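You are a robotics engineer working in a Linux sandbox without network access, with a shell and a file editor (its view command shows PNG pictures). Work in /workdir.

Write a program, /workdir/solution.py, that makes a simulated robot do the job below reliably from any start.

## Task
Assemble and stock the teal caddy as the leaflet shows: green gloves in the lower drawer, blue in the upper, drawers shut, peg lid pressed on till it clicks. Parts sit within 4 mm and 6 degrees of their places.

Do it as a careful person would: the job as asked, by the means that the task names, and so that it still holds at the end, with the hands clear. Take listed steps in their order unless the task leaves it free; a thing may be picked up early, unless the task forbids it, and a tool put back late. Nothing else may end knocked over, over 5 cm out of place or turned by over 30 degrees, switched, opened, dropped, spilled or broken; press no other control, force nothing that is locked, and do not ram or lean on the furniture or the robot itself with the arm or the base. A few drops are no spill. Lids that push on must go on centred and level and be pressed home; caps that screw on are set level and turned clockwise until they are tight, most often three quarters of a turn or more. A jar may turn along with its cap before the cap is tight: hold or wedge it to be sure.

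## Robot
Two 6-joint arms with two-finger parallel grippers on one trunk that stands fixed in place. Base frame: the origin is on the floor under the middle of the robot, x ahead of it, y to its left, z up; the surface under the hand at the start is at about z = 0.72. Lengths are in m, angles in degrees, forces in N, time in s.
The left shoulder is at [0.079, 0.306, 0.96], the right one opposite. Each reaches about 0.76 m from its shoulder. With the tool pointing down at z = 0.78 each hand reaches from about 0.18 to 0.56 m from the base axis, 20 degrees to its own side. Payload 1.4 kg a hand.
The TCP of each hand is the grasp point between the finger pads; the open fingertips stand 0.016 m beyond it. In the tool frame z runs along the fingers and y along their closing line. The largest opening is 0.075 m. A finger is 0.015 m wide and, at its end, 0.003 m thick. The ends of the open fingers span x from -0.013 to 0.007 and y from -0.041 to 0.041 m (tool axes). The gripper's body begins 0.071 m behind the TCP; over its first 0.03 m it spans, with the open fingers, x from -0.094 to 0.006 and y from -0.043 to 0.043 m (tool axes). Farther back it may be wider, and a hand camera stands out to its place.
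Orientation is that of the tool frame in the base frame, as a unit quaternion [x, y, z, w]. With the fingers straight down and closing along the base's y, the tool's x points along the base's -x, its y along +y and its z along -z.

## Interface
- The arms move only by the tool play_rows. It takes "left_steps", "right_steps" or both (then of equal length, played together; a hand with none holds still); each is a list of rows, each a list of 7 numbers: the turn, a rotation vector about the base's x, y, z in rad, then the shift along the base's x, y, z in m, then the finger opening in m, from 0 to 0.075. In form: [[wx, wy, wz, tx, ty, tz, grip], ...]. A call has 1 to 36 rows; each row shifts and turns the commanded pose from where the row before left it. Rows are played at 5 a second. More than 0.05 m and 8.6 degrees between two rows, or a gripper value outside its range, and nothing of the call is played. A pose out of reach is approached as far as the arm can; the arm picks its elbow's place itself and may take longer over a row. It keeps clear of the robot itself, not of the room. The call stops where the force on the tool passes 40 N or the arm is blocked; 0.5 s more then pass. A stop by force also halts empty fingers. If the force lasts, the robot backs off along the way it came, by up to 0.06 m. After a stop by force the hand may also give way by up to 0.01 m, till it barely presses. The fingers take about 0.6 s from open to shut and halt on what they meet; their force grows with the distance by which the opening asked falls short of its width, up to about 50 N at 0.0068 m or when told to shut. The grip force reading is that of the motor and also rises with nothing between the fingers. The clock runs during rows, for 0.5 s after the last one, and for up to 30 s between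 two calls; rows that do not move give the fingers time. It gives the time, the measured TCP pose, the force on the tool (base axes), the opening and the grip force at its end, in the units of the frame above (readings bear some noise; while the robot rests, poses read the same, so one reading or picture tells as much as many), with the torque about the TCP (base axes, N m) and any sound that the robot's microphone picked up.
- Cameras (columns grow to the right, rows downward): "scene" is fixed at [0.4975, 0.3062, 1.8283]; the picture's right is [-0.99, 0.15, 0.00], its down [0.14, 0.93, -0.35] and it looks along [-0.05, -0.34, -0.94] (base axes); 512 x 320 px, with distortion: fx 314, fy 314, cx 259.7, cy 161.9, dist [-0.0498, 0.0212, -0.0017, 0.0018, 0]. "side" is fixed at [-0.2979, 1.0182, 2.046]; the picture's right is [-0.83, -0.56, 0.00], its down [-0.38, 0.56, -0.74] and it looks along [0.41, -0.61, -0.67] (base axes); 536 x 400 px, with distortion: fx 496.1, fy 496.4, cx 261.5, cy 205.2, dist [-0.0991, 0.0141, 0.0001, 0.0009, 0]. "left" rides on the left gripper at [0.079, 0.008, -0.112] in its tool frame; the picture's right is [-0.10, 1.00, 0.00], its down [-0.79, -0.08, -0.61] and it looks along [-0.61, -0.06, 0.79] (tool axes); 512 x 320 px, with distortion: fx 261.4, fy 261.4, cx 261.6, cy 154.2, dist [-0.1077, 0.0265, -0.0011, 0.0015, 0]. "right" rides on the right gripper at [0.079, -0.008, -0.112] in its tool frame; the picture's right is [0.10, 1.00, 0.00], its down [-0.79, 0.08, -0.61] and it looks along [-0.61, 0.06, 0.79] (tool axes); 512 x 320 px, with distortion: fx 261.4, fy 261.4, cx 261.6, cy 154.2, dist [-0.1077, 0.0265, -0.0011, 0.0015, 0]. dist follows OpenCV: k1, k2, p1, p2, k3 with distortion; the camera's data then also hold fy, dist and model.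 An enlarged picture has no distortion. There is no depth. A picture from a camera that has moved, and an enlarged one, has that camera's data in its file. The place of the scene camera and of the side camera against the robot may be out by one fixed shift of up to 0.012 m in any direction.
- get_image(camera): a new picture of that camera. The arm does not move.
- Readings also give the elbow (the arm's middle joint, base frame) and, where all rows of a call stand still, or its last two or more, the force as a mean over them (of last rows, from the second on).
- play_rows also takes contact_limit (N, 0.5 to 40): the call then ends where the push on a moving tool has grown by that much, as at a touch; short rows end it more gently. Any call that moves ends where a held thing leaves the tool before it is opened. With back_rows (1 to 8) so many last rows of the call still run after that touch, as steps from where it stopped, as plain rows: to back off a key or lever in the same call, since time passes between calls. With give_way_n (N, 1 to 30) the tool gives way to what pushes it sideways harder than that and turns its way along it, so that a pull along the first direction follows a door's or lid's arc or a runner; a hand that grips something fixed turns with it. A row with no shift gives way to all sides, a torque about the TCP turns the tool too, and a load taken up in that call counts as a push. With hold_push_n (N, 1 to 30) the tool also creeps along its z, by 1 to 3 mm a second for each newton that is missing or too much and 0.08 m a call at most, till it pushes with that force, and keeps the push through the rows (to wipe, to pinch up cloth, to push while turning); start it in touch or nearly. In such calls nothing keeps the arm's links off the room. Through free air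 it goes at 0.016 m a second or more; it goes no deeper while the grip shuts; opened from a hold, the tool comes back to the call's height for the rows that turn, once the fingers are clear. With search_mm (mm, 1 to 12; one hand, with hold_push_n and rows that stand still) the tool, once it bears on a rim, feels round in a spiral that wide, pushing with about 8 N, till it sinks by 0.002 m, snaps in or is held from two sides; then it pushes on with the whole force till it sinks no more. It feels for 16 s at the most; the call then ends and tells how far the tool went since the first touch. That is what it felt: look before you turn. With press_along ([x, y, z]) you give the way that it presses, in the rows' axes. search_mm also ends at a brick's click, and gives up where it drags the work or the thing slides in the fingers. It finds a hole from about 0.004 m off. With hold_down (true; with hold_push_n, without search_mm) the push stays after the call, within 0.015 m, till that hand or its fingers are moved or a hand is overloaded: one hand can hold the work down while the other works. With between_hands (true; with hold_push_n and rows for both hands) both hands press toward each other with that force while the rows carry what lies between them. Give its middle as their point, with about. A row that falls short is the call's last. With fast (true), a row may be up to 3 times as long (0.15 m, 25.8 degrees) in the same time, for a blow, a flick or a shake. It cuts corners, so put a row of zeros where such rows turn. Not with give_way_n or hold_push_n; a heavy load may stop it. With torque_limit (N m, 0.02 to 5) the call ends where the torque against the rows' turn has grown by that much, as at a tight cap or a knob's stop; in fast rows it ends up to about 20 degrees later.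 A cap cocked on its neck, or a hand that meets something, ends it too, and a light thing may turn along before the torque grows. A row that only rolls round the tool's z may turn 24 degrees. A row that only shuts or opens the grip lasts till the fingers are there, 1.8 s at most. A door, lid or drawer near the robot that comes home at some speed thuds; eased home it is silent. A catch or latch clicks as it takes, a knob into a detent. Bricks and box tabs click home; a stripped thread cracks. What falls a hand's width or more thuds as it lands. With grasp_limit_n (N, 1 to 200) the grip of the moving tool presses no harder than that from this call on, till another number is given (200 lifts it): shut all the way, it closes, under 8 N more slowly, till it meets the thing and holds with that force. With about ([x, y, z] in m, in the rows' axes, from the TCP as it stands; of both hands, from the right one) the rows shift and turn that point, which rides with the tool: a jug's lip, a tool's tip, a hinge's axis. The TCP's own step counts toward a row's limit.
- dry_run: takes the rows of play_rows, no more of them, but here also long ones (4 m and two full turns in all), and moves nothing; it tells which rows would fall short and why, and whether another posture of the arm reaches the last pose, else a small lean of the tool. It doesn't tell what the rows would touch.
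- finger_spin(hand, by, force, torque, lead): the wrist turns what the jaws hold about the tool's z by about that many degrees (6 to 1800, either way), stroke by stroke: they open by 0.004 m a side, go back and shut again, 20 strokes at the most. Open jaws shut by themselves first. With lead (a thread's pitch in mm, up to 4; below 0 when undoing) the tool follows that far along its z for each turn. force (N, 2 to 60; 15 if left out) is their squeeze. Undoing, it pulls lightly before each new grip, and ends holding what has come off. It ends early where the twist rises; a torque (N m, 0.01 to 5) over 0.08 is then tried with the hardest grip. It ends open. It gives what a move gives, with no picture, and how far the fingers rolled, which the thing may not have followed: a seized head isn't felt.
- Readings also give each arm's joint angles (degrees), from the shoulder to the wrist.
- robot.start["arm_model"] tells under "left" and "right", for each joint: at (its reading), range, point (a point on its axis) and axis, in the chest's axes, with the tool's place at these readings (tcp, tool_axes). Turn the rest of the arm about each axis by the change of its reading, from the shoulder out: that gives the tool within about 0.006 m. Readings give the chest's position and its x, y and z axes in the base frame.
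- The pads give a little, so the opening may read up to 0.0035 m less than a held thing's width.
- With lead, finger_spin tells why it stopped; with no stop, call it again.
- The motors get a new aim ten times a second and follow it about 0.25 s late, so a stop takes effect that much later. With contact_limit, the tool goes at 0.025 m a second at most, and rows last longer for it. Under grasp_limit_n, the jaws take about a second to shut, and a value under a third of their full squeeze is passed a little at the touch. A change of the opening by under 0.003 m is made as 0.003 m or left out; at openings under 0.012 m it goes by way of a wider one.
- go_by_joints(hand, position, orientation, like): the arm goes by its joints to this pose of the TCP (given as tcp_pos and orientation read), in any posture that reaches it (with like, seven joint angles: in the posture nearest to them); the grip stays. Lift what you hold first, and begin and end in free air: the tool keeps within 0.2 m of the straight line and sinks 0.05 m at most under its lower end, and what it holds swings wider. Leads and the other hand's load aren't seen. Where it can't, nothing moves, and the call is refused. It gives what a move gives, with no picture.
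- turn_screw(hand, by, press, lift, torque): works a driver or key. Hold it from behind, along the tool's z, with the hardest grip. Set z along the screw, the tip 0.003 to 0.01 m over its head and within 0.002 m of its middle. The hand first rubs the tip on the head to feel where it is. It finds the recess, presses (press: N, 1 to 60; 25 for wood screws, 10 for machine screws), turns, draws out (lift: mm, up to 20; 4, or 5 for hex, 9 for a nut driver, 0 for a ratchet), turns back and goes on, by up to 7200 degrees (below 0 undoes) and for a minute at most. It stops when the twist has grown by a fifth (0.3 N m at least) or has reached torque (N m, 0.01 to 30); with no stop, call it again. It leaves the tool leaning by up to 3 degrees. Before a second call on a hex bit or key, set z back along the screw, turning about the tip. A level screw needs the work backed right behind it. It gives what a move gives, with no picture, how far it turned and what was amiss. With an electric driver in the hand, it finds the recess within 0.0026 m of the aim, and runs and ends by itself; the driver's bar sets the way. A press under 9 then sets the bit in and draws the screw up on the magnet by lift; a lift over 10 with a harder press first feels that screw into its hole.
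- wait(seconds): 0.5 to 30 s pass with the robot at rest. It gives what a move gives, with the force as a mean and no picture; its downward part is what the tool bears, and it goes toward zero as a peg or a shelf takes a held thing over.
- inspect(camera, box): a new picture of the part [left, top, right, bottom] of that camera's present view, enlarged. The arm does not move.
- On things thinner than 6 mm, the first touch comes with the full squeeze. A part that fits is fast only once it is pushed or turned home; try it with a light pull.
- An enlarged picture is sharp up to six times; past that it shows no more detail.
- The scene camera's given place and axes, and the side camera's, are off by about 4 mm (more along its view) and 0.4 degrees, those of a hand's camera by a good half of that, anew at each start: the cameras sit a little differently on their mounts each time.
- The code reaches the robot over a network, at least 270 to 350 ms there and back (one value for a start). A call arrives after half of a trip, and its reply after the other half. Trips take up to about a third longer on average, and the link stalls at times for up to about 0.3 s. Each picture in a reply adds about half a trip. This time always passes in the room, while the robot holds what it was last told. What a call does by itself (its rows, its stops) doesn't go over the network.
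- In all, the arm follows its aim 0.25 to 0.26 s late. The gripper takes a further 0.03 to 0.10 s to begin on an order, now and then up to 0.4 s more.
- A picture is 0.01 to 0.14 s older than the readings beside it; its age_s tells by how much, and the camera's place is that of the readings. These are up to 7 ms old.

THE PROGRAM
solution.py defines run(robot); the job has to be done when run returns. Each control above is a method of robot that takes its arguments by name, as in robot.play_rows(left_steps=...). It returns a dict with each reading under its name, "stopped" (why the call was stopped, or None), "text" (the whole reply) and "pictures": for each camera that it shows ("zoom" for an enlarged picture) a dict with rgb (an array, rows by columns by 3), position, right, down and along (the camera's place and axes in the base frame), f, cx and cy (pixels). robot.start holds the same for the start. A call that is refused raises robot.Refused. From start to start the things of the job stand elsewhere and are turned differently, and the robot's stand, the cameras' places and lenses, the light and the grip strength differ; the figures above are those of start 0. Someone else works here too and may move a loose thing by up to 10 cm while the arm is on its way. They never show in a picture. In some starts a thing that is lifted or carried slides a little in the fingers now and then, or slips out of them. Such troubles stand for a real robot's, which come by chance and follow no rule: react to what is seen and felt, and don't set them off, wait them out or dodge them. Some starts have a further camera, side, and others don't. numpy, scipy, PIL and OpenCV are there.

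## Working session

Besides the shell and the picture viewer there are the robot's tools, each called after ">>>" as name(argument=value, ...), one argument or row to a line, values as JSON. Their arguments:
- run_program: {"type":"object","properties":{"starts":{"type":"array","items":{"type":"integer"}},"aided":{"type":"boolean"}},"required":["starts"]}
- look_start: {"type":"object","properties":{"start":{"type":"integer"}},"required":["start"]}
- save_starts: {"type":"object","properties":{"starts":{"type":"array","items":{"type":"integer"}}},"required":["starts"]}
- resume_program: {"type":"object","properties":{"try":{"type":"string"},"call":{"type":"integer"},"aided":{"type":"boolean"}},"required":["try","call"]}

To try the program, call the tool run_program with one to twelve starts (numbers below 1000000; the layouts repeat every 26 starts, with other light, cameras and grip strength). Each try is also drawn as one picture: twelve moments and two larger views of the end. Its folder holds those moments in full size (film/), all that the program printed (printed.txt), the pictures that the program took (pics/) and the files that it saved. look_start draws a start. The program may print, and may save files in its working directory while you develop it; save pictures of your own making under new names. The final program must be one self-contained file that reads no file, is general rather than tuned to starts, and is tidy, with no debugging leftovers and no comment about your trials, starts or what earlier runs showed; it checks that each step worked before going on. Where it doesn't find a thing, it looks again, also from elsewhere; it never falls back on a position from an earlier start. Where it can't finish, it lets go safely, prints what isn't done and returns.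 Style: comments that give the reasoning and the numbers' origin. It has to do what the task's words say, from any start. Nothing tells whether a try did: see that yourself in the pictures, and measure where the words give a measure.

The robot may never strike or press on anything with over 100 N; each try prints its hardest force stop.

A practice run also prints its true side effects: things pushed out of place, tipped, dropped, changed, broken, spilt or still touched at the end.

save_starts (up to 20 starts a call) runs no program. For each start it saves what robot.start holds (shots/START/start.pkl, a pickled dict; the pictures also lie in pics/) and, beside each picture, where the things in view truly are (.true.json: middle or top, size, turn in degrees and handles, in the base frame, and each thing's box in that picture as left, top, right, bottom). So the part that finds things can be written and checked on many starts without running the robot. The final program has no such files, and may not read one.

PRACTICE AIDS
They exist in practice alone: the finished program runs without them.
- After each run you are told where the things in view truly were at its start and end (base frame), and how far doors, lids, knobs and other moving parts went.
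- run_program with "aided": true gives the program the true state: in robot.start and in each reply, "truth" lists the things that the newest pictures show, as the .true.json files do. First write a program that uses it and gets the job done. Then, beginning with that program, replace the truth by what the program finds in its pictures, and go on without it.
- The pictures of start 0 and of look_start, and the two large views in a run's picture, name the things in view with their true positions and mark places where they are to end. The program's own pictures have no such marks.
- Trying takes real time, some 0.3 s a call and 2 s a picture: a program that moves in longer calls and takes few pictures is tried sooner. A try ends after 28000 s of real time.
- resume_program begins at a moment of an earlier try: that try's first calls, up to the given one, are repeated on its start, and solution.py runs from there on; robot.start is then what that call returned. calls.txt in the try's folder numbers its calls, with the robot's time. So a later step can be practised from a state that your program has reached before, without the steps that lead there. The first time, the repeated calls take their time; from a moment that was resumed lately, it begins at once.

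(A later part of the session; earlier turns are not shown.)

```bash
cd /workdir && wc -l src/*.py && cat src/job.py
```

```text
   250 src/arm.py
   271 src/belief.py
   403 src/bench.py
   136 src/debug.py
   510 src/job.py
   162 src/kin.py
   144 src/plan.py
   266 src/rescue.py
   166 src/shapes.py
   222 src/vision.py
  2530 total


# ---------------------------------------------------------------- the ways to fit a part

class Fitting:
    """Brings a part to its seat. Offsets are poses of the part in the seat's frame."""

    LEAD = np.eye(4)
    # How far (mm, degrees) a part may be seen to sit from its seat along and about each axis.
    LEEWAY = [7, 7, 5, 8, 8, 180]

    def __init__(self, bench, step, arm, part, grasp, width, seat, offsets):
        self.bench, self.step, self.arm, self.part, self.grasp, self.width = bench, step, arm, part, grasp, width
        self.seat, self.offsets, self.last = seat, offsets, offsets[-1]

    @staticmethod
    def ways(step):
        """The ways to end the step, each as a cost, a turn of the seat, and the offsets that the hand has to reach."""
        turns = range(0, 360, 10) if YAWS[step.kind] == [0] else (0, 180)
        return [(0.3 * (yaw != 0), turn(z=yaw), [shift(0, 0, 70), np.eye(4)]) for yaw in turns]

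    def carry_out(self):
        bench, arm, part = self.bench, self.arm, self.part
        arm.heard = ''
        bench.use(arm, bench.watcher)
        self.watch()
        if not arm.held:
            bench.pick(arm, part, self.grasp, self.width)
        try:
            self.insert()
        except Trouble:
            self.withdraw()
            raise
        bench.let_go(arm, bench.caddy)
        self.leave()
        self.check()

    def watch(self):
        poses = [self.bench.caddy.world() @ self.seat @ T for T in (*self.offsets[:2], self.last)]
        self.bench.watch(self.arm, self.part, poses[1], [T @ self.grasp for T in [self.part.world()] + poses])

    def tool(self, offset):
        return self.bench.caddy.world() @ self.seat @ offset @ inv(self.part.local)

    def offset(self):
        return inv(self.bench.caddy.world() @ self.seat) @ self.part.world()

    def error(self, offset):
        """The part's shift (mm) and turn (degrees) from this offset, at the end that leads."""
        return twist_between(offset @ self.LEAD, self.offset() @ self.LEAD) * np.repeat([1000, 180 / math.pi], 3)

    def see(self):
        self.bench.look(self.arm, self.part, self.bench.caddy)
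        note('  at', self.error(np.eye(4)), 'in hand', tw(np.eye(4), self.part.local @ self.grasp), true_of(self.part))  #dev

    def go(self, *offsets, pace=3, free=False):
        self.bench.go(self.arm, *map(self.tool, offsets), pace=pace, learn=Arm.LAG * free)

    def arrive(self, offset):
        self.bench.travel(self.arm, self.tool(offset))
        self.see()

    def steer(self, offset, within):
        """Goes to an offset in free air and looks, till the part is within these errors of it."""
        for _ in range(4):
            if (np.abs(self.error(offset)) < within).all():
                break
            self.go(offset, pace=4, free=True)
            self.see()

    def clear_height(self):
        """How far over its seat the part is above all that stands round it (mm)."""
        seat = self.bench.caddy.world() @ self.seat
        return 1000 * self.bench.relief().rise([seat], self.part.skin(), 7)[0]

    def insert(self):
        """The part is first steered above the bin's walls, which are 62 mm high, and looked at again on its way down.

        It is let go 2 mm over the floor: as a floor takes its weight, the soft wrist swings it forward by up to 5 mm.
        """
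        last = max(1000 * self.last[2, 3], 2)
        top = max(self.clear_height(), last + 5, 67 - 1000 * self.seat[2, 3])
        self.arrive(shift(0, 0, top + 20))
        for height, within in [(top, 2)] + [(h, 3) for h in (50, 14) if last + 8 < h < top - 8] + [(last, 1.5)]:
            self.steer(shift(0, 0, height), [within, within, 2 * within, 2, 2, 180])
            if self.error(shift(0, 0, height))[2] > 6:
                raise Trouble('the part rests on something above its place')

    def withdraw(self):
        """Frees the part, so that the hand can rise with it."""

    def leave(self):
        self.bench.go(self.arm, shift(0, 0, 35) @ self.arm.tool.world(), pace=6)

    def is_seen(self):
        """Looks for the part at its seat; where it is hidden or seems amiss, also from two better places."""
        bench, arm, part, views, hits, amiss = self.bench, self.arm, self.part, None, [], []
        for k in 0, 6, None:
            bench.belief.put(part, self.seat, bench.caddy, spreads(1, 1))
            # Deep in the bin few edges show, so views that tell too little are taken together.
            hits = np.r_[hits if len(hits) < TELLING else [], bench.glance(arm, part, bench.caddy).get(part, [])]
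            note('check', self.step.name, self.error(np.eye(4)), f'{support(hits):.2f}/{len(hits)}', true_of(part))  #dev
            if (len(hits) >= TELLING or k is None) and support(hits) > bench.belief.bar + 0.05:
                if self.sits_right():
                    return True
                amiss += [part.local] * bool(views)
            if k is not None:
                bench.use(arm)
                views = views or bench.views(arm, part, bench.caddy.world() @ self.seat)[0]
                bench.travel(arm, views[k % len(views)])
        bench.belief.put(part, (amiss + [self.seat])[0], bench.caddy, spreads(1.5, 1.5))
        return bool(amiss)

    def sits_right(self):
        return (np.abs(self.error(np.eye(4))) < self.LEEWAY).all()

    def check(self):
        """A part that isn't seen is searched for on the tray next; one that sits badly is taken up again."""
        if not self.is_seen():
            self.bench.lose(self.part)
            raise Trouble('the part is not seen in its place')
        if not self.sits_right():
            raise Trouble('the part does not sit right')


class Gloves(Fitting):
    """The hand is wider than the tower, so it lets the bundle go as low as it gets. Anywhere on the drawer's floor will do."""

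    LEEWAY = [20, 20, 10, 15, 15, 180]

    @staticmethod
    def ways(step):
        return [(0.1 * (yaw != 0) + h / 30, turn(z=yaw), [shift(0, 0, 110 - 1000 * step.seat[2, 3]), shift(0, 0, h)])
                for yaw in (0, 180) for h in range(0, 73, 4)]

    def watch(self):
        self.bench.use(self.arm)


class Plate(Fitting):
    """A divider has 1 mm of play each way. Its far corner goes in first and finds the far wall by touch."""

    LEEWAY = [3.5, 3, 3, 6, 4, 4]

    @staticmethod
    def ways(step):
        """At full stretch the long one is leant toward the robot, set as deep as its play allows, and left to slide down."""
        near, _, ribs = step.heights
        leans = [(0, 0)] + [(4, ribs - 14), (7, ribs - 8)] * (step.kind == 'long')
        return [(0.3 * (lean > 0) + lean / 15, np.eye(4), [shift(x, 0, z) @ turn(x=-lean) for x, z in ((-8, near + 20), (0, ribs), (0, last))])
                for lean, last in leans]

    def at(self, along, across, height, pitch=0.0):
        half = 1000 * self.part.high[0]
        return shift(along - half, across, height) @ pose(self.last[:3, :3]) @ turn(y=pitch) @ shift(half, 0, 0)

    def feet(self):
        """The two lower corners in the seat's frame (mm)."""
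        return 1000 * apply(self.offset(), [(self.part.low[0], 0, 0), (self.part.high[0], 0, 0)])

    def sink(self, height, pitch, below):
        """Goes down to this height; while the plate stays on a wall or rib, rubs it round till it drops in."""
        self.go(self.at(1, 0, height, pitch), pace=2.5)
        for radius in 1.5, 2.5, 3.5, None:
            self.see()
            if self.feet()[:, 2].max() < below:
                return np.abs(self.feet()[:, 1]).max() < 3
            if radius:
                note('  rub', radius)  #dev
                turns = np.arange(17) * math.pi / 4
                self.go(*[self.at(0.5 + 0.6 * radius * math.sin(a / 2), radius * math.sin(a), height, pitch) for a in turns], pace=5)
        return False

    def insert(self):
        near, far, ribs = self.step.heights
        last = 1000 * self.last[2, 3]
        # The far corner has to be 4 mm under the far wall's top while the near one is 4 mm over the near wall's.
        pitch = max(1.5, math.degrees((near + 8 - far) / (2000 * self.part.high[0])))
        self.arrive(self.at(-9, 0, near + 20))
        for _ in range(3):
            self.steer(self.at(-5, 0, near + 4, pitch), [2.5, 1, 2.5, 1, 1, 0.8])
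            self.go(self.at(1.5, 0, near + 3, pitch), self.at(1.5, 0, near - 2, min(pitch, 3)), pace=2)
            if self.sink(ribs - 8, 0.5, ribs - 4) and self.sink(last - 2.5, 0, last + 3.5):
                return
            self.go(self.at(0, 0, near + 6), pace=4)
        raise Trouble('the divider does not go into its slots')

    def withdraw(self):
        near = self.step.heights[0]
        if self.arm.is_holding() and self.feet()[:, 2].min() < near + 10 and np.abs(self.error(np.eye(4))[:2]).max() < 15:
            self.go(self.at(0, 0, near + 6), self.at(-9, 0, near + 20), pace=4)


class Drawer(Fitting):
    """A drawer has 2 mm of play to each side, and the lower one 2.5 mm in height: too little to aim at.

    So it comes askew and its right corner goes in first, clear of wall and rail. Then floor and wall guide it.
    """

    LEAD, LEEWAY = shift(73, 0, 0), [3, 3.5, 3, 4, 4, 4]
    # This far out the middle of its nose is at the tower's mouth. Askew by so many degrees, its corner is 6.5 mm farther on.
    MOUTH, SKEW = -147, 8
    # The part of the tray that it sweeps, in the caddy's frame.
    LANE = Solid([(x, y, z) for x, y in ((-75, 25), (-75, 136), (-232, 114), (-232, 5)) for z in (0, 3)], WHITE)

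    @classmethod
    def at(cls, x, y, height, skew=0.0, pitch=0.0):
        return shift(x, y, height) @ cls.LEAD @ turn(z=skew) @ turn(y=pitch) @ inv(cls.LEAD)

    @classmethod
    def ways(cls, step):
        return [(0, np.eye(4), [cls.at(cls.MOUTH + x, y, height, cls.SKEW, 1.5) for x, y, height in ((-16, 10, 30), (-12, 10, 3), (1, -4, 0))]
                 + [np.eye(4)])]

    def is_in(self):
        """The deeper it is in, the less an error across the tower can mean that it has missed."""
        depth, y, z = self.error(np.eye(4))[:3] - (self.MOUTH, 0, 0)
        return depth > 9 and abs(y) < 5 + depth / 10 and abs(z) < 7 + depth / 10

    def enter(self):
        """The soft arm is led 3 mm past the floor and 6 mm past the wall, which takes about half a newton."""
        lift, rest = self.step.heights
        skewed = lambda x, y, height, pitch=1.5: self.at(self.MOUTH + x, y, height, self.SKEW, pitch)
        self.arrive(skewed(-18, 10, lift + 20, 4))
        for _ in range(3):
            self.steer(skewed(-12, 10, lift), [3, 2.5, 3, 1, 1.5, 1.5])
            self.go(skewed(1.5, 10, lift), pace=3, free=True)
            self.see()
            if self.error(skewed(0, 10, lift))[0] < -2:
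                self.go(skewed(3, 10, lift), pace=3)
            self.go(skewed(2, 10, rest), skewed(2, -8, rest), self.at(self.MOUTH + 14, -8, rest, self.SKEW - 3, 1),
                    self.at(self.MOUTH + 30, -2, 0, 0, 0.5), pace=2.5)
            self.see()
            if self.is_in():
                return
            self.go(skewed(-14, 0, lift), pace=4)
        raise Trouble('the drawer does not go into the tower')

    def insert(self):
        if not self.is_in():
            self.enter()
        for x in -60, -10, 1, 2.5:
            if self.error(np.eye(4))[0] < min(x, -1.2):
                self.go(self.at(x, 0, 0.6), pace=5)
                self.see()

    def withdraw(self):
        if self.arm.is_holding() and self.MOUTH - 10 < self.error(np.eye(4))[0] and abs(self.error(np.eye(4))[1:3]).max() < 15:
            self.go(self.at(self.MOUTH - 14, 0, 0.8), pace=5)

    def leave(self):
        back = self.bench.caddy.world()[:3, :3] @ (-15, 0, 25)
        self.bench.go(self.arm, shift(*back) @ self.arm.tool.world(), pace=5)


class Lid(Fitting):
    @staticmethod
    def ways(step):
        return [(0.3 * (yaw != 0), turn(z=yaw), [shift(0, 0, 50), shift(0, 0, 10), np.eye(4)]) for yaw in (0, 180)]

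    def insert(self):
        """Its plug has half a millimetre of play. While that stays on the rim, 4.5 mm high, it is drawn across its place."""
        self.arrive(shift(0, 0, 30))
        for force in 17, 20, 23:
            self.steer(shift(0, 0, 10), [1.2, 1.2, 3, 0.8, 0.8, 0.7])
            self.go(shift(0, 0, -3), pace=2)
            for _ in range(3):
                self.see()
                x, y, z = self.error(np.eye(4))[:3]
                if z < 3.2 and math.hypot(x, y) < 2:
                    break
                self.go(*[shift(-0.7 * x + a, -0.7 * y + b, 0) for a, b in ((0, 0), (2, 2), (-2, 2), (-2, -2), (2, -2))], shift(0, 0, -3), pace=2)
            self.arm.press(np.array([0, 0, -force]))
            if 'snap' in self.arm.heard:
                return
        raise Trouble('the lid does not click')

    def check(self):
        """The click tells more than a picture, and a lid that has clicked must not be pulled at."""
        if 'snap' in self.arm.heard:
            return self.bench.belief.put(self.part, self.seat, self.bench.caddy, spreads(0.5, 0.3))
        super().check()
        raise Trouble('the lid has not clicked')


# ---------------------------------------------------------------- the leaflet

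class Step:
    def __init__(self, name, kind, seat, fitting=Fitting, heights=()):
        self.name, self.kind, self.seat, self.fitting, self.heights = name, kind, seat, fitting, heights


# Seats are in the caddy's frame. A divider's heights over its seat: the near wall, the far wall, the highest ribs.
# A drawer's: as its corner goes in, and as it moves over to the wall (the upper one has to stay above the rail).
STEPS = [
    Step('the long divider', 'long', shift(0, -51, 3) @ turn(z=90), Plate, (56.4, 101.5, 45.6)),
    Step('the back divider', 'short', shift(37, -51, 3), Plate, (58, 58.6, 34)),
    Step('the front right divider', 'short', shift(-37, -77, 3), Plate, (36.3, 58, 28)),
    Step('the front left divider', 'short', shift(-37, -25, 3), Plate, (36.3, 58, 28)),
    Step('the lower drawer', 'drawer', shift(-0.7, 77.5, 3), Drawer, (7, -3)),
    Step('the green gloves', 'green', shift(1, 77.5, 6), Gloves),
    Step('the upper drawer', 'drawer', shift(-0.7, 77.5, 52.7), Drawer, (10, 10)),
    Step('the blue gloves', 'blue', shift(-1, 77.5, 55.7), Gloves),
    Step('the peg lid', 'lid', shift(0, 77.5, 100), Lid),
    Step('the tape roll', 'tape', shift(0, 77.5, 107.6)),
    Step('the purple gauze roll', 'purple', shift(-37, -103, 3)),
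    Step('the yellow tub', 'yellow', shift(-37, -51, 3)),
    Step('the brown bottle', 'brown', shift(-37, 1, 3)),
    Step('the red carton', 'red', shift(37, -90, 3)),
    Step('the pink bottle', 'pink', shift(37, -12, 3))]

# The arms work best with the caddy here. For a drawer it is farther off, or the hand's camera would meet the trunk.
HANDY = dict(long=(0.565, -0.03), short=(0.565, -0.03), drawer=(0.585, -0.03))
ATTEMPTS = 6


class Job(Rescue):
    def __init__(self, robot):
        super().__init__(robot)
        self.done, self.fitting, self.origin = {}, None, None

    def unfitted(self):
        return [t for t in self.things if all(t is not fitting.part for fitting in self.done.values())]

    def plan(self, step):
        """The best part, arm, grasp and way for a step, as their worth and a fitting."""
        ways, relief = step.fitting.ways(step), self.relief()
        poses = [[self.caddy.world() @ step.seat @ S @ offset for offset in offsets] for _, S, offsets in ways]
        best = (NO_PLAN, None)
        parts = [t for t in self.unfitted() if t.kind == step.kind]
        # A part that is held, or sits badly in the caddy, has to come first.
        for part, arm in itertools.product([t for t in parts if t.parent] or parts, [a for a in self.arms if a.held] or self.arms):
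            value, way, grasp, width = Choice(arm, part, relief).best(poses, [way[0] for way in ways], relief)
            others = Relief([t for t in self.loose() if t not in (self.caddy, part)], self.tray)
            if value > best[0] and others.rise(poses[way], part.skin(), 2).max() < 0.004:
                best = (value, step.fitting(self, step, arm, part, grasp, width, step.seat @ ways[way][1], ways[way][2]))
        return best

    def worth_at(self, thing, place, step):
        """The worth of the best plan for a step, if a thing stood at this place."""
        state = thing.state()
        thing.restore((place, None))
        value = self.plan(step)[0]
        thing.restore(state)
        return value

    def places(self, solids, yaws, spots):
        """Of these spots and turns, those to which the caddy can be slid without these solids touching anything."""
        relief, here = self.relief(self.caddy), self.caddy.world()
        spots = [T for T in spots if self.is_free(relief, [pose(None, (here[:3, 3] + T[:3, 3]) / 2)], solids[:1], 0)[0]]
        found = []
        for yaw in yaws:
            poses = [T @ turn(z=yaw) for T in spots]
            free = np.flatnonzero(self.is_free(relief, poses, solids, 4))
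            spots, found = [spots[i] for i in free], found + [poses[i] for i in free]
        return found

    @staticmethod
    def is_free(relief, poses, solids, gap):
        """For each pose, whether nothing stands on the tray within this gap of the solids' foot."""
        points = skin(solids, 0.004)
        return relief.rise(poses, points[points[:, 2] < 0.001] + (0, 0, 0.002 + gap / 1000), gap) < 0

    def arrange(self, step):
        """Slides the caddy as near to its handy place as it may go, with a free lane before the tower.

        Only a divider may call for another place. The long one stands across the arm, so that the hand can't
        lean out to it unless the caddy is turned.
        """
        floor, here = SHAPES['caddy'][1], self.caddy.world()
        # The caddy may end 50 mm from where it stood.
        spots = [pose(None, X) for X in grid(pose(None, self.origin), 44, 44) if np.linalg.norm(X - self.origin) < 0.0435]
        place = min(self.places([floor, Drawer.LANE], [0], spots), default=here,
                    key=lambda T: np.linalg.norm((T[:2, 3] - HANDY[step.kind]) * (2, 1)))
        near = (np.abs(here[:2, 3] - place[:2, 3]) < (0.012, 0.02)).all() and abs(heading(here)) < 3
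        if near and (step.kind in PLATES or self.is_free(self.relief(self.caddy), [here], [Drawer.LANE], 0)[0]):
            place = here
        if step.kind in PLATES and self.worth_at(self.caddy, place, step) < 0.55:
            others = self.places([floor], range(0, -25, -2) if step.kind == 'long' else [0], spots)
            # The wrist is about 0.17 m behind the divider's middle; what counts is its distance from the shoulder.
            others.sort(key=lambda T: np.linalg.norm(apply(T @ step.seat, (-0.17, 0, 0))[:2] - self.arms[1].chain.point[0, :2]))
            place = max([place, here] + others[:10], key=lambda T: self.worth_at(self.caddy, T, step) + 0.15 * (T is here))
        if place is not here:
            self.slide(place)

    def shunt(self, thing, step):
        """Sets a thing down on a free spot nearby, such that the step can be done. Tells whether there is one."""
        choices = [Choice(arm, thing, self.relief()) for arm in self.arms if thing is arm.held or not (arm.held or thing.is_held())]
        if not any(len(choice.grasps) for choice in choices):
            return False
        relief = self.relief(thing)
        relief.add(self.caddy.world(), Drawer.LANE)
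        spots = sorted(grid(self.tray.world(), 165, 365, 22), key=lambda X: np.linalg.norm(X - thing.world()[:3, 3]))
        places = np.array([pose(None, X) for X in spots])
        places = places[self.is_free(relief, places, thing.solids, 14)]
        places = places[[k * (k + 1) // 2 for k in range(14) if k * (k + 1) // 2 < len(places)]]
        ways, costs = [[shift(0, 0, 50) @ T, T] for T in places], [-self.worth_at(thing, T, step) for T in places]
        value, way, grasp, width, arm = max(((*choice.best(ways, costs, relief), choice.arm) for choice in choices), key=lambda best: best[0])
        if value < NO_PLAN / 2:
            return False
        note('shunt', thing.kind, arm.hand, value, thing.world()[:2, 3] * 1000, 'to', places[way][:2, 3] * 1000, 'at', grasp[:3, 3] * 1000)  #dev
        self.use(arm)
        if not arm.held:
            self.pick(arm, thing, grasp, width)
        self.set_down(arm, places[way])
        return True

    def make_room(self, step):
        """Someone may have moved things so that no grasp serves both to pick the part up and to fit it.

        Then the part is set elsewhere, or else what stands in its way. Dividers stand only in their holders.
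        """
        movable = [t for t in self.unfitted() if t.kind in YAWS and t.kind not in (*PLATES, 'caddy')]
        for thing in sorted(movable, key=lambda t: t.kind != step.kind):
            if (thing.kind == step.kind or self.worth_at(thing, np.eye(4), step) > NO_PLAN) and self.shunt(thing, step):
                return

    def recover(self):
        """Notes what has slipped, gets both hands clear and looks at the whole tray afresh."""
        for arm in self.arms:
            if arm.held:
                arm.set_grip(0)
                if not arm.is_holding():
                    self.lose(arm.held)
            if not arm.held and not arm.parked:
                arm.set_grip(max(arm.opening + 0.007, 0.02))
        before = self.caddy.world()[:3, 3]
        self.survey()
        if self.caddy in self.missing:
            raise Trouble('the caddy is not seen')
        self.origin = self.origin + self.caddy.world()[:3, 3] - before

    def attempt(self, step, last):
        """One try at a step, after the fitting that failed last, if any."""
        if last and (last.part in self.missing or last.part.parent is self.caddy):
            # What slipped and isn't on the tray may have gone into its place.
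            if last.part in self.missing:
                self.missing.remove(last.part)
                self.things.append(last.part)
            with contextlib.suppress(Trouble):
                last.check()
                return last
        if step.kind in HANDY and all(t.parent is not self.caddy for t in self.unfitted()):
            self.arrange(step)
        value, self.fitting = self.plan(step)
        if self.fitting is None:
            self.make_room(step)
            value, self.fitting = self.plan(step)
        if self.fitting is None:
            raise Trouble('the part is not seen, or neither arm can bring it to its place')
        tell_plan(value, self.fitting)  #dev
        self.fitting.carry_out()
        return self.fitting

    def carry_out(self, step):
        self.fitting = None
        for count in range(1, ATTEMPTS + 1):
            # What the scene camera has confirmed may get by with less support: some things show poorly in some light.
            self.belief.bar = BAR - 0.04 * (count - 1)
            try:
                if count > 1:
                    self.recover()
                self.done[step] = self.attempt(step, self.fitting)
                return
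            except Trouble as trouble:
                print(f'Attempt {count} at {step.name}: {trouble}.')
                note('TROUBLE', trouble)  #dev
                checkpoint(self, 'trouble')  #dev
        raise Trouble(f'{step.name} could not be fitted')

    def begin(self):
        self.find_tray()
        for least in ALIKE, ALIKE - 0.05, ALIKE - 0.1:
            if self.missing:
                self.survey(least)
        for arm in self.arms:
            self.calibrate(arm)
        self.origin = self.caddy.world()[:3, 3]

    def review(self):
        """Later steps may have shaken a drawer open."""
        for step, fitting in list(self.done.items()):
            if step.kind == 'drawer' and fitting.is_seen() and not fitting.sits_right():
                del self.done[step]
                self.carry_out(step)

    def finish(self):
        """Sets down what is still held where it was taken from, and takes both hands away."""
        for arm in self.arms:
            if arm.held:
                with contextlib.suppress(Trouble):
                    self.set_down(arm, arm.source)
            if arm.held:
                self.let_go(arm, None)
        for _ in range(2):
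            with contextlib.suppress(Trouble):
                self.use()


def run(robot):
    job = Job(robot)
    try:
        job.begin()
        for step in STEPS:
            job.carry_out(step)
        job.review()
    except Trouble as trouble:
        print(f'Giving up, since {trouble}. Not done:', ', '.join(step.name for step in STEPS if step not in job.done))
    finally:
        job.finish()
```

```bash
cd /workdir && cat src/rescue.py
```

```text
# ---------------------------------------------------------------- parts that have fallen over

def misfit(seen, expected):
    """From 0 to 1: how unlike tones are to the expected ones. Shadows darken, and strong colours vary more."""
    change = seen - expected
    light = change[..., 0] / np.where(change[..., 0] < 0, 0.9, 0.4)
    hue = np.linalg.norm(change[..., 1:], axis=-1) / (0.15 + 0.6 * np.linalg.norm(expected[..., 1:], axis=-1))
    return np.minimum(light ** 2 + hue ** 2, 1)


class Evidence:
    """Rays about 3 mm apart through an enlarged picture, with how badly the known scene accounts for each."""

    def __init__(self, picture, thing, scene):
        self.picture, self.thing, self.eye = picture, thing, picture.node.world()[:3, 3]
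        self.pitch = 0.003 * picture.f[0] / np.linalg.norm(thing.world()[:3, 3] - self.eye)
        uv = np.dstack(np.meshgrid(*(np.arange(0, n, self.pitch) for n in picture.size)))
        self.shape = uv.shape[:2]
        self.rays, seen = picture.rays(uv.reshape(-1, 2)), tones(picture.at(uv)).reshape(-1, 3)
        depth, colour, normal, which = cast(self.eye, self.rays, scene)
        expected = tones(shade(colour, normal))
        # Each known thing gets the cast that it shows, and the brightness of its parts that aren't in shadow.
        casts = {k: np.percentile((seen - expected)[which == k], (80, 50, 50), 0).diagonal() for k in set(which)}
        expected += np.array([casts[k] for k in which])
        self.seen, expected = seen - casts.get(0, 0), expected - casts.get(0, 0)
        # The known things may be a ray off. Of the room beyond the tray nothing is known.
        near = [np.roll(expected.reshape(*self.shape, 3), k, (0, 1)).reshape(-1, 3) for k in itertools.product((-1, 0, 1), repeat=2)]
        self.odd = np.where(which < 0, 0.3, misfit(self.seen, np.array(near)).min(0))
        self.depth = depth

    def gain(self, T):
        """How many more rays are accounted for with the thing at pose T."""
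        way = apply(T, self.thing.middle) - self.eye
        i = np.flatnonzero(self.rays @ way > math.sqrt(max(way @ way - np.sum((self.thing.high - self.thing.low) ** 2) / 4, 0)))
        depth, colour, normal, which = cast(self.eye, self.rays[i], [Node(T, None, self.thing.solids)])
        shown = (which == 0) & (depth < self.depth[i])
        return np.sum(self.odd[i[shown]] - misfit(self.seen[i[shown]], tones(shade(colour[shown], normal[shown]))) - 0.05)

    def clues(self, X):
        """For points in space, how much better one of the thing's colours accounts for what is seen there."""
        colours = np.array(list({tuple(s.colour * light) for s in self.thing.solids for light in (0.7, 1)}))
        clues = np.maximum(self.odd - misfit(self.seen, tones(colours)[:, None]).min(0) - 0.1, 0.01)
        uv = self.picture.project(X)
        i = np.ravel_multi_index(np.round(uv / self.pitch).astype(int).T[::-1], self.shape, 'clip')
        hidden = ~self.picture.inside(uv, 0) | (np.linalg.norm(X - self.eye, axis=1) > self.depth[i] + 0.004)
        return np.where(hidden, 0.1, cv2.blur(clues.reshape(self.shape), (3, 3)).ravel()[i])


def fallen_poses(thing, evidences, relief, spots, rng):
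    """Tries a thing in random turns about these spots, and breeds the poses that rest on something and suit the pictures."""
    middle, points = pose(None, thing.middle), skin(thing.solids, 0.008) - thing.middle

    def rated(T):
        T = pose(None, (0, 0, relief.rise([T], points, 0)[0] * rng.uniform(0, 1))) @ T
        return sum(e.gain(T @ inv(middle)) for e in evidences) - (relief.rise([T], points, 0)[0] / 0.0045) ** 2, T

    pool = [rated(pose(R, spot)) for R, spot in zip(Rotation.random(len(spots), rng).as_matrix(), spots)]
    for size in 0.8 ** np.arange(9):
        kept = []
        for gain, T in sorted(pool, key=lambda pair: -pair[0]):
            if len(kept) < max(30 * size, 8) and all(max(apart(T, other)) > 25 * size for _, other in kept):
                kept.append((gain, T))
        pool = kept + [rated(nudged(T, rng.normal(size=6) * size * spreads(6, 18) * rng.uniform(0.2, 1, 6)))
                       for _, T in kept for _ in range(300 // len(kept))]
    return [T @ inv(middle) for _, T in kept]


def within(solids, points, gap=0.0):
    """Which of the points lie in one of the solids, or within about this gap of it."""
    return np.any([(points @ s.normals.T - s.offsets).max(-1) < gap for s in solids], 0)


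def any_pinches(part, count, rng):
    """Random grasps across the pieces of a part, from any side, with their widths. Many won't get a hold."""
    low, high = np.stack([(s.corners.min(0), s.corners.max(0)) for s in part.solids], 1)[:, rng.integers(len(part.solids), size=count)]
    across = np.eye(3)[rng.integers(3, size=count)] * rng.choice((-1, 1), (count, 1))
    along = np.cross(across, rng.normal(size=(count, 3)))
    along /= np.linalg.norm(along, axis=1)[:, None]
    points = low + (high - low) * np.where(across, 0.5, rng.random((count, 3))) - along * rng.uniform(0, 0.013, (count, 1))
    frames, widths = np.dstack([np.cross(across, along), across, along]), np.abs((high - low) * across).sum(1)
    return [(turn(z=360 * rng.random() * part.round) @ pose(R, p), width) for R, p, width in zip(frames, points, widths) if width < 0.06]


def hold(part, grasp, width):
    """The share of the pads that bears on the part; 0 where something of it stands proud of that."""
    layers = [(x, side * (500 * width + out), z) for out in (-0.7, 1) for side in (-1, 1) for x in (-5, -0.5, 4) for z in np.arange(-8, 13.1, 1.5)]
    inner, outer = within(part.solids, apply(grasp, np.array(layers) / 1000)).reshape(2, 2, -1)
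    return inner.all(0).mean() * (not outer.any())


class Rescue(Bench):
    """Finds a part that has tumbled, takes it as it lies, and passes it from hand to hand till it is held the right way."""

    # How far back along its fingers a hand waits before and after a handover (mm).
    ALOOF = 90

    def peer(self, thing, pictures):
        """An enlarged picture of where a thing is thought to be, from a hand and from another side than these."""
        middle = apply(thing.world(), thing.middle)
        ways = np.array([middle - picture.node.world()[:3, 3] for picture in pictures])
        ways /= np.linalg.norm(ways, axis=1)[:, None]
        options = []
        for arm in self.arms:
            views, merit = self.views(arm, thing, thing.world(), mark=lambda view, way: np.linalg.norm(ways - way, axis=1).min())
            options += [(merit(view), arm, view) for view in views[:1] if not arm.held]
        if not options:
            raise Trouble(f'no hand gets a view of the {thing.kind}')
        _, arm, view = max(options, key=lambda option: option[0])
        self.use(arm)
        self.travel(arm, view)
        self.glance(arm)
        picture = arm.picture(middle + 0.08 * np.array(list(itertools.product((-1, 1), repeat=3))))
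        # The picture keeps its place when the hand moves on.
        picture.node = self.belief.add(Node(np.eye(4), arm.camera), spreads(0.1, 0.02))
        self.belief.rehang(picture.node, None)
        return picture

    def fit_fallen(self, thing, poses, pictures):
        """Of these poses the one whose edges fit the pictures best, as (support, pose)."""
        saved, fits = self.belief.save(), [(0, thing.world())]
        for T in poses:
            self.belief.put(thing, inv(self.tray.world()) @ T, self.tray, spreads(4, 5), pose(None, thing.middle))
            hits = self.belief.register(pictures, [thing], [self.tray] + self.standing()).get(thing, [])
            fits.append((support(hits) * (len(hits) > 2 * TELLING), thing.world()))
            self.belief.restore(saved)
        note('  fallen', thing.kind, *[f'{s:.2f}:{np.round(1000 * apply(T, thing.middle))}/{math.degrees(math.acos(T[2, 2])):.0f}' for s, T in fits[1:]])  #dev
        return max(fits, key=lambda fit: fit[0])

    def locate(self, thing):
        """Finds a thing however it lies, in up to five views. Where it was seen standing, that pose is tried first."""
        standing, last = thing in self.things, thing.world()
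        if standing:
            self.lose(thing)
        points = np.c_[self.rng.normal(last[:2, 3], 0.04 if standing else 0.1, (200000, 2)), TRAY_Z + self.rng.uniform(0, 0.13, 200000)]
        pictures, chances, evidences, best = [], np.ones(len(points)), [], (0, last)
        while len(pictures) < 5 and best[0] < 0.62:
            pictures.append(self.peer(thing, pictures) if pictures else self.overview())
            evidences.append(Evidence(pictures[-1], thing, self.scene()))
            chances *= evidences[-1].clues(points)
            spots = self.rng.choice(points, 1200, p=chances ** 2 / np.sum(chances ** 2))
            crowds = (np.linalg.norm(spots[:, None] - spots, axis=2) < 0.04).sum(1)
            thing.local = pose(None, spots[crowds.argmax()] - thing.middle)
            checkpoint(self, 'fallen', (thing, pictures, evidences, spots, truths(thing.kind)))  #dev
            if len(pictures) > 1:
                poses = fallen_poses(thing, evidences, self.relief(), spots, self.rng) if len(pictures) > 2 else []
                best = self.fit_fallen(thing, poses + [last] * standing + [best[1]] * (best[0] > 0), pictures)
        T = max((best[1] @ S for S in thing.flips), key=lambda T: 2 * T[2, 2] + T[0, 0] + T[1, 0])
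        if best[0] < SEEN:
            thing.local = last
            if standing:
                self.adopt(thing, last)
        elif max(apart(T, on_tray(T))) < 3:
            self.adopt(thing, on_tray(T))
        else:
            self.adopt(thing, T, self.tray)
        note('located', thing.kind, best[0], 1000 * apply(thing.world(), thing.middle), 'tilt', math.degrees(math.acos(T[2, 2])), truths(thing.kind))  #dev
        show(self, pictures[1:], 'fallen')  #dev

    def is_open_to(self, arm, part, grasp, opening):
        """Whether the open hand can come along its fingers to this grasp without touching the part."""
        return not any(within(part.solids, apply(grasp @ shift(0, 0, -mm), arm.skin(opening)), 0.0025).any() for mm in (0, 15, 35))

    def picks(self, part, grasps):
        """Those of the grasps by which an arm can take the part where it lies, as (worth, arm, grasp, width), best first."""
        relief, above, picks = self.relief(part), self.relief(), []
        tools = part.world() @ np.array([grasp for grasp, _ in grasps])
        for arm in self.arms:
            eases = np.min([arm.ease(T) for T in (tools, tools @ shift(0, 0, -45), shift(0, 0, 60) @ tools)], 0)
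            for k in np.flatnonzero((eases > 0.05) & (tools[:, 2, 2] < -0.3)):
                grasp, width = grasps[k]
                share = hold(part, grasp, width)
                for opening, most in zip(openings(width), (1, 0.3) * (share > 0.1)):
                    way, points = [tools[k] @ shift(0, 0, -mm) for mm in (0, 20, 45)], arm.skin(opening)
                    # The fingertips may come down to the tray, so only the gap to their sides counts.
                    room = np.mean([relief.rise(way, points, gap).max() < gap / 1000 for gap in (0, 2, 4, 7)]) * most
                    if room and above.rise(way[2:], points, 4)[0] < 0 and self.is_open_to(arm, part, grasp, opening):
                        # A hold at the very tips is made sure of by coming down on what is below.
                        picks.append((worth(eases[k], room, min(2 * share, 1)) - 3 * np.linalg.norm(grasp[:3, 3] - part.middle),
                                      arm, grasp @ shift(0, 0, 2 * (share < 0.3)), width))
                        break
        return sorted(picks, key=lambda pick: -pick[0])

    def stations(self, arm):
        """Poses over the near part of the tray in which the hand can easily offer a part."""
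        places = self.rng.uniform((-0.2, -0.12, 0.16), (-0.05, 0.12, 0.3), (8000, 3)) + self.tray.world()[:3, 3] * (1, 0, 1)
        tools = np.array([pose(R, p) for R, p in zip(Rotation.random(len(places), self.rng).as_matrix(), places)])
        return tools[np.minimum(arm.ease(tools), arm.ease(tools @ shift(0, 0, -self.ALOOF))) > 0.5]

    def meeting(self, part, giver, stations, grasp, width, other, other_width):
        """One of the giver's stations at which the second hand can take the part by the other grasp, or None."""
        taker, across, relief = self.partner(giver), inv(grasp) @ other, None
        hand, points = giver.solids(openings(width)[0]), taker.skin(openings(other_width)[0])
        if any(within(hand, apply(T, points), 0.006).any() for mm in (0, 25, 50) for T in (across @ shift(0, 0, -mm), shift(0, 0, mm) @ across)):
            return None
        takers = stations @ across
        eases = np.minimum(taker.ease(takers), taker.ease(takers @ shift(0, 0, -self.ALOOF)))
        # The arms' errors are known best, and the cameras have the tray behind them, where the hands point down.
        for k in [k for k in np.argsort(0.3 * (stations + takers)[:, 2, 2] - eases) if eases[k] > 0.4][:6]:
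            relief = relief or self.relief(part)
            load = np.c_[apply(stations[k] @ inv(grasp), part.corners()), np.full(len(part.corners()), 0.01)]
            pair = (giver, stations[k]), (taker, takers[k])
            if relief.rise([np.eye(4)], load[:, :3], 14)[0] < 0 and all(self.has_way(*a, *b, load, relief) for a, b in (pair, pair[::-1])):
                return stations[k]
        return None

    def has_way(self, arm, tool, other, other_tool, load, relief):
        """Whether an arm gets to this pose and back to its rest, while the other one holds the load at that pose."""
        aloof, balls = tool @ shift(0, 0, -self.ALOOF), other.balls(other_tool)
        return (relief.rise([tool, aloof], arm.skin(Arm.OPEN), 14).max() < 0 and gap_between(arm.balls(tool)[:9], balls) > self.berth
                and all(gap_between(arm.balls(T), np.vstack([balls, load])) > 0.005 for T in arm.arc(aloof, arm.rest)[::4]))

    def hand_over(self, giver, station, grasp, width):
        taker, part = self.partner(giver), giver.held
        self.use(giver)
        self.travel(giver, station)
        self.look(giver, part)
        self.watcher, taker.grip = giver, openings(width)[0]
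        self.travel(taker, part.world() @ grasp @ shift(0, 0, -self.ALOOF))
        try:
            self.look(taker, part)
            self.pick(taker, part, grasp, width, True)
            taker.source = giver.source
        finally:
            free = taker if giver.held else giver
            free.set_grip(openings(width if free is taker else giver.width)[0])
            self.go(free, free.tool.world() @ shift(0, 0, -self.ALOOF), pace=8)
            self.use(self.partner(free))

    def regrasp(self, part, finals):
        """Makes the next move toward one of these grasps (for each arm: grasp and width): a pick or a handover."""
        stations = {arm: self.stations(arm) for arm in self.arms}
        if part.is_held():
            picks = [(0, arm, inv(part.local), arm.width) for arm in self.arms if arm.held is part]
        else:
            picks = self.picks(part, any_pinches(part, 8000, self.rng))
            direct = [pick for arm in self.arms if finals[arm] for pick in self.picks(part, finals[arm]) if pick[1] is arm]
            picks = [pick for pick in picks[:30] if pick[0] > picks[0][0] - 0.4]
            note('picks', *[f'{p[0]:.2f}{p[1].hand[0]}{1000 * p[3]:.0f}' for p in picks], 'direct', *[f'{p[0]:.2f}' for p in direct[:5]])  #dev
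            if direct and direct[0][0] > max([pick[0] - 0.6 for pick in picks], default=NO_PLAN):
                return self.take_up(part, *direct[0][1:])

        def passing(giver, grasp, width, others):
            return next(((T, *other) for other in others for T in [self.meeting(part, giver, stations[giver], grasp, width, *other)]
                         if T is not None), None)

        targets = finals
        for relay in False, True:
            if relay:
                # Where no pick leads to a final grasp, the other hand takes the part anyhow and gives it back.
                firm = [pinch for pinch in any_pinches(part, 1500, self.rng) if hold(part, *pinch) > 0.45
                        and self.is_open_to(self.arms[0], part, pinch[0], openings(pinch[1])[0])][:80]
                targets = {arm: [pinch for pinch in firm if passing(arm, *pinch, finals[self.partner(arm)][:15])] for arm in self.arms}
            for _, arm, grasp, width in picks:
                way = passing(arm, grasp, width, targets[self.partner(arm)])
                if way:
                    note('regrasp', arm.hand, 'relay' * relay, grasp[:3, 3] * 1000, width * 1000, 'then', way[1][:3, 3] * 1000, way[2] * 1000, 'at', way[0][:3, 3] * 1000, way[0][:3, 2], (way[0] @ inv(grasp) @ way[1])[:3, 2])  #dev
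                    return self.hand_over(arm, *way) if part.is_held() else self.take_up(part, arm, grasp, width)
        raise Trouble(f'neither hand can take the {part.kind} as it lies')

    def take_up(self, part, arm, grasp, width):
        self.use(arm)
        self.pick(arm, part, grasp, width, True)
        self.go(arm, shift(0, 0, 60) @ arm.tool.world(), pace=5)
        self.look(arm, part)
```

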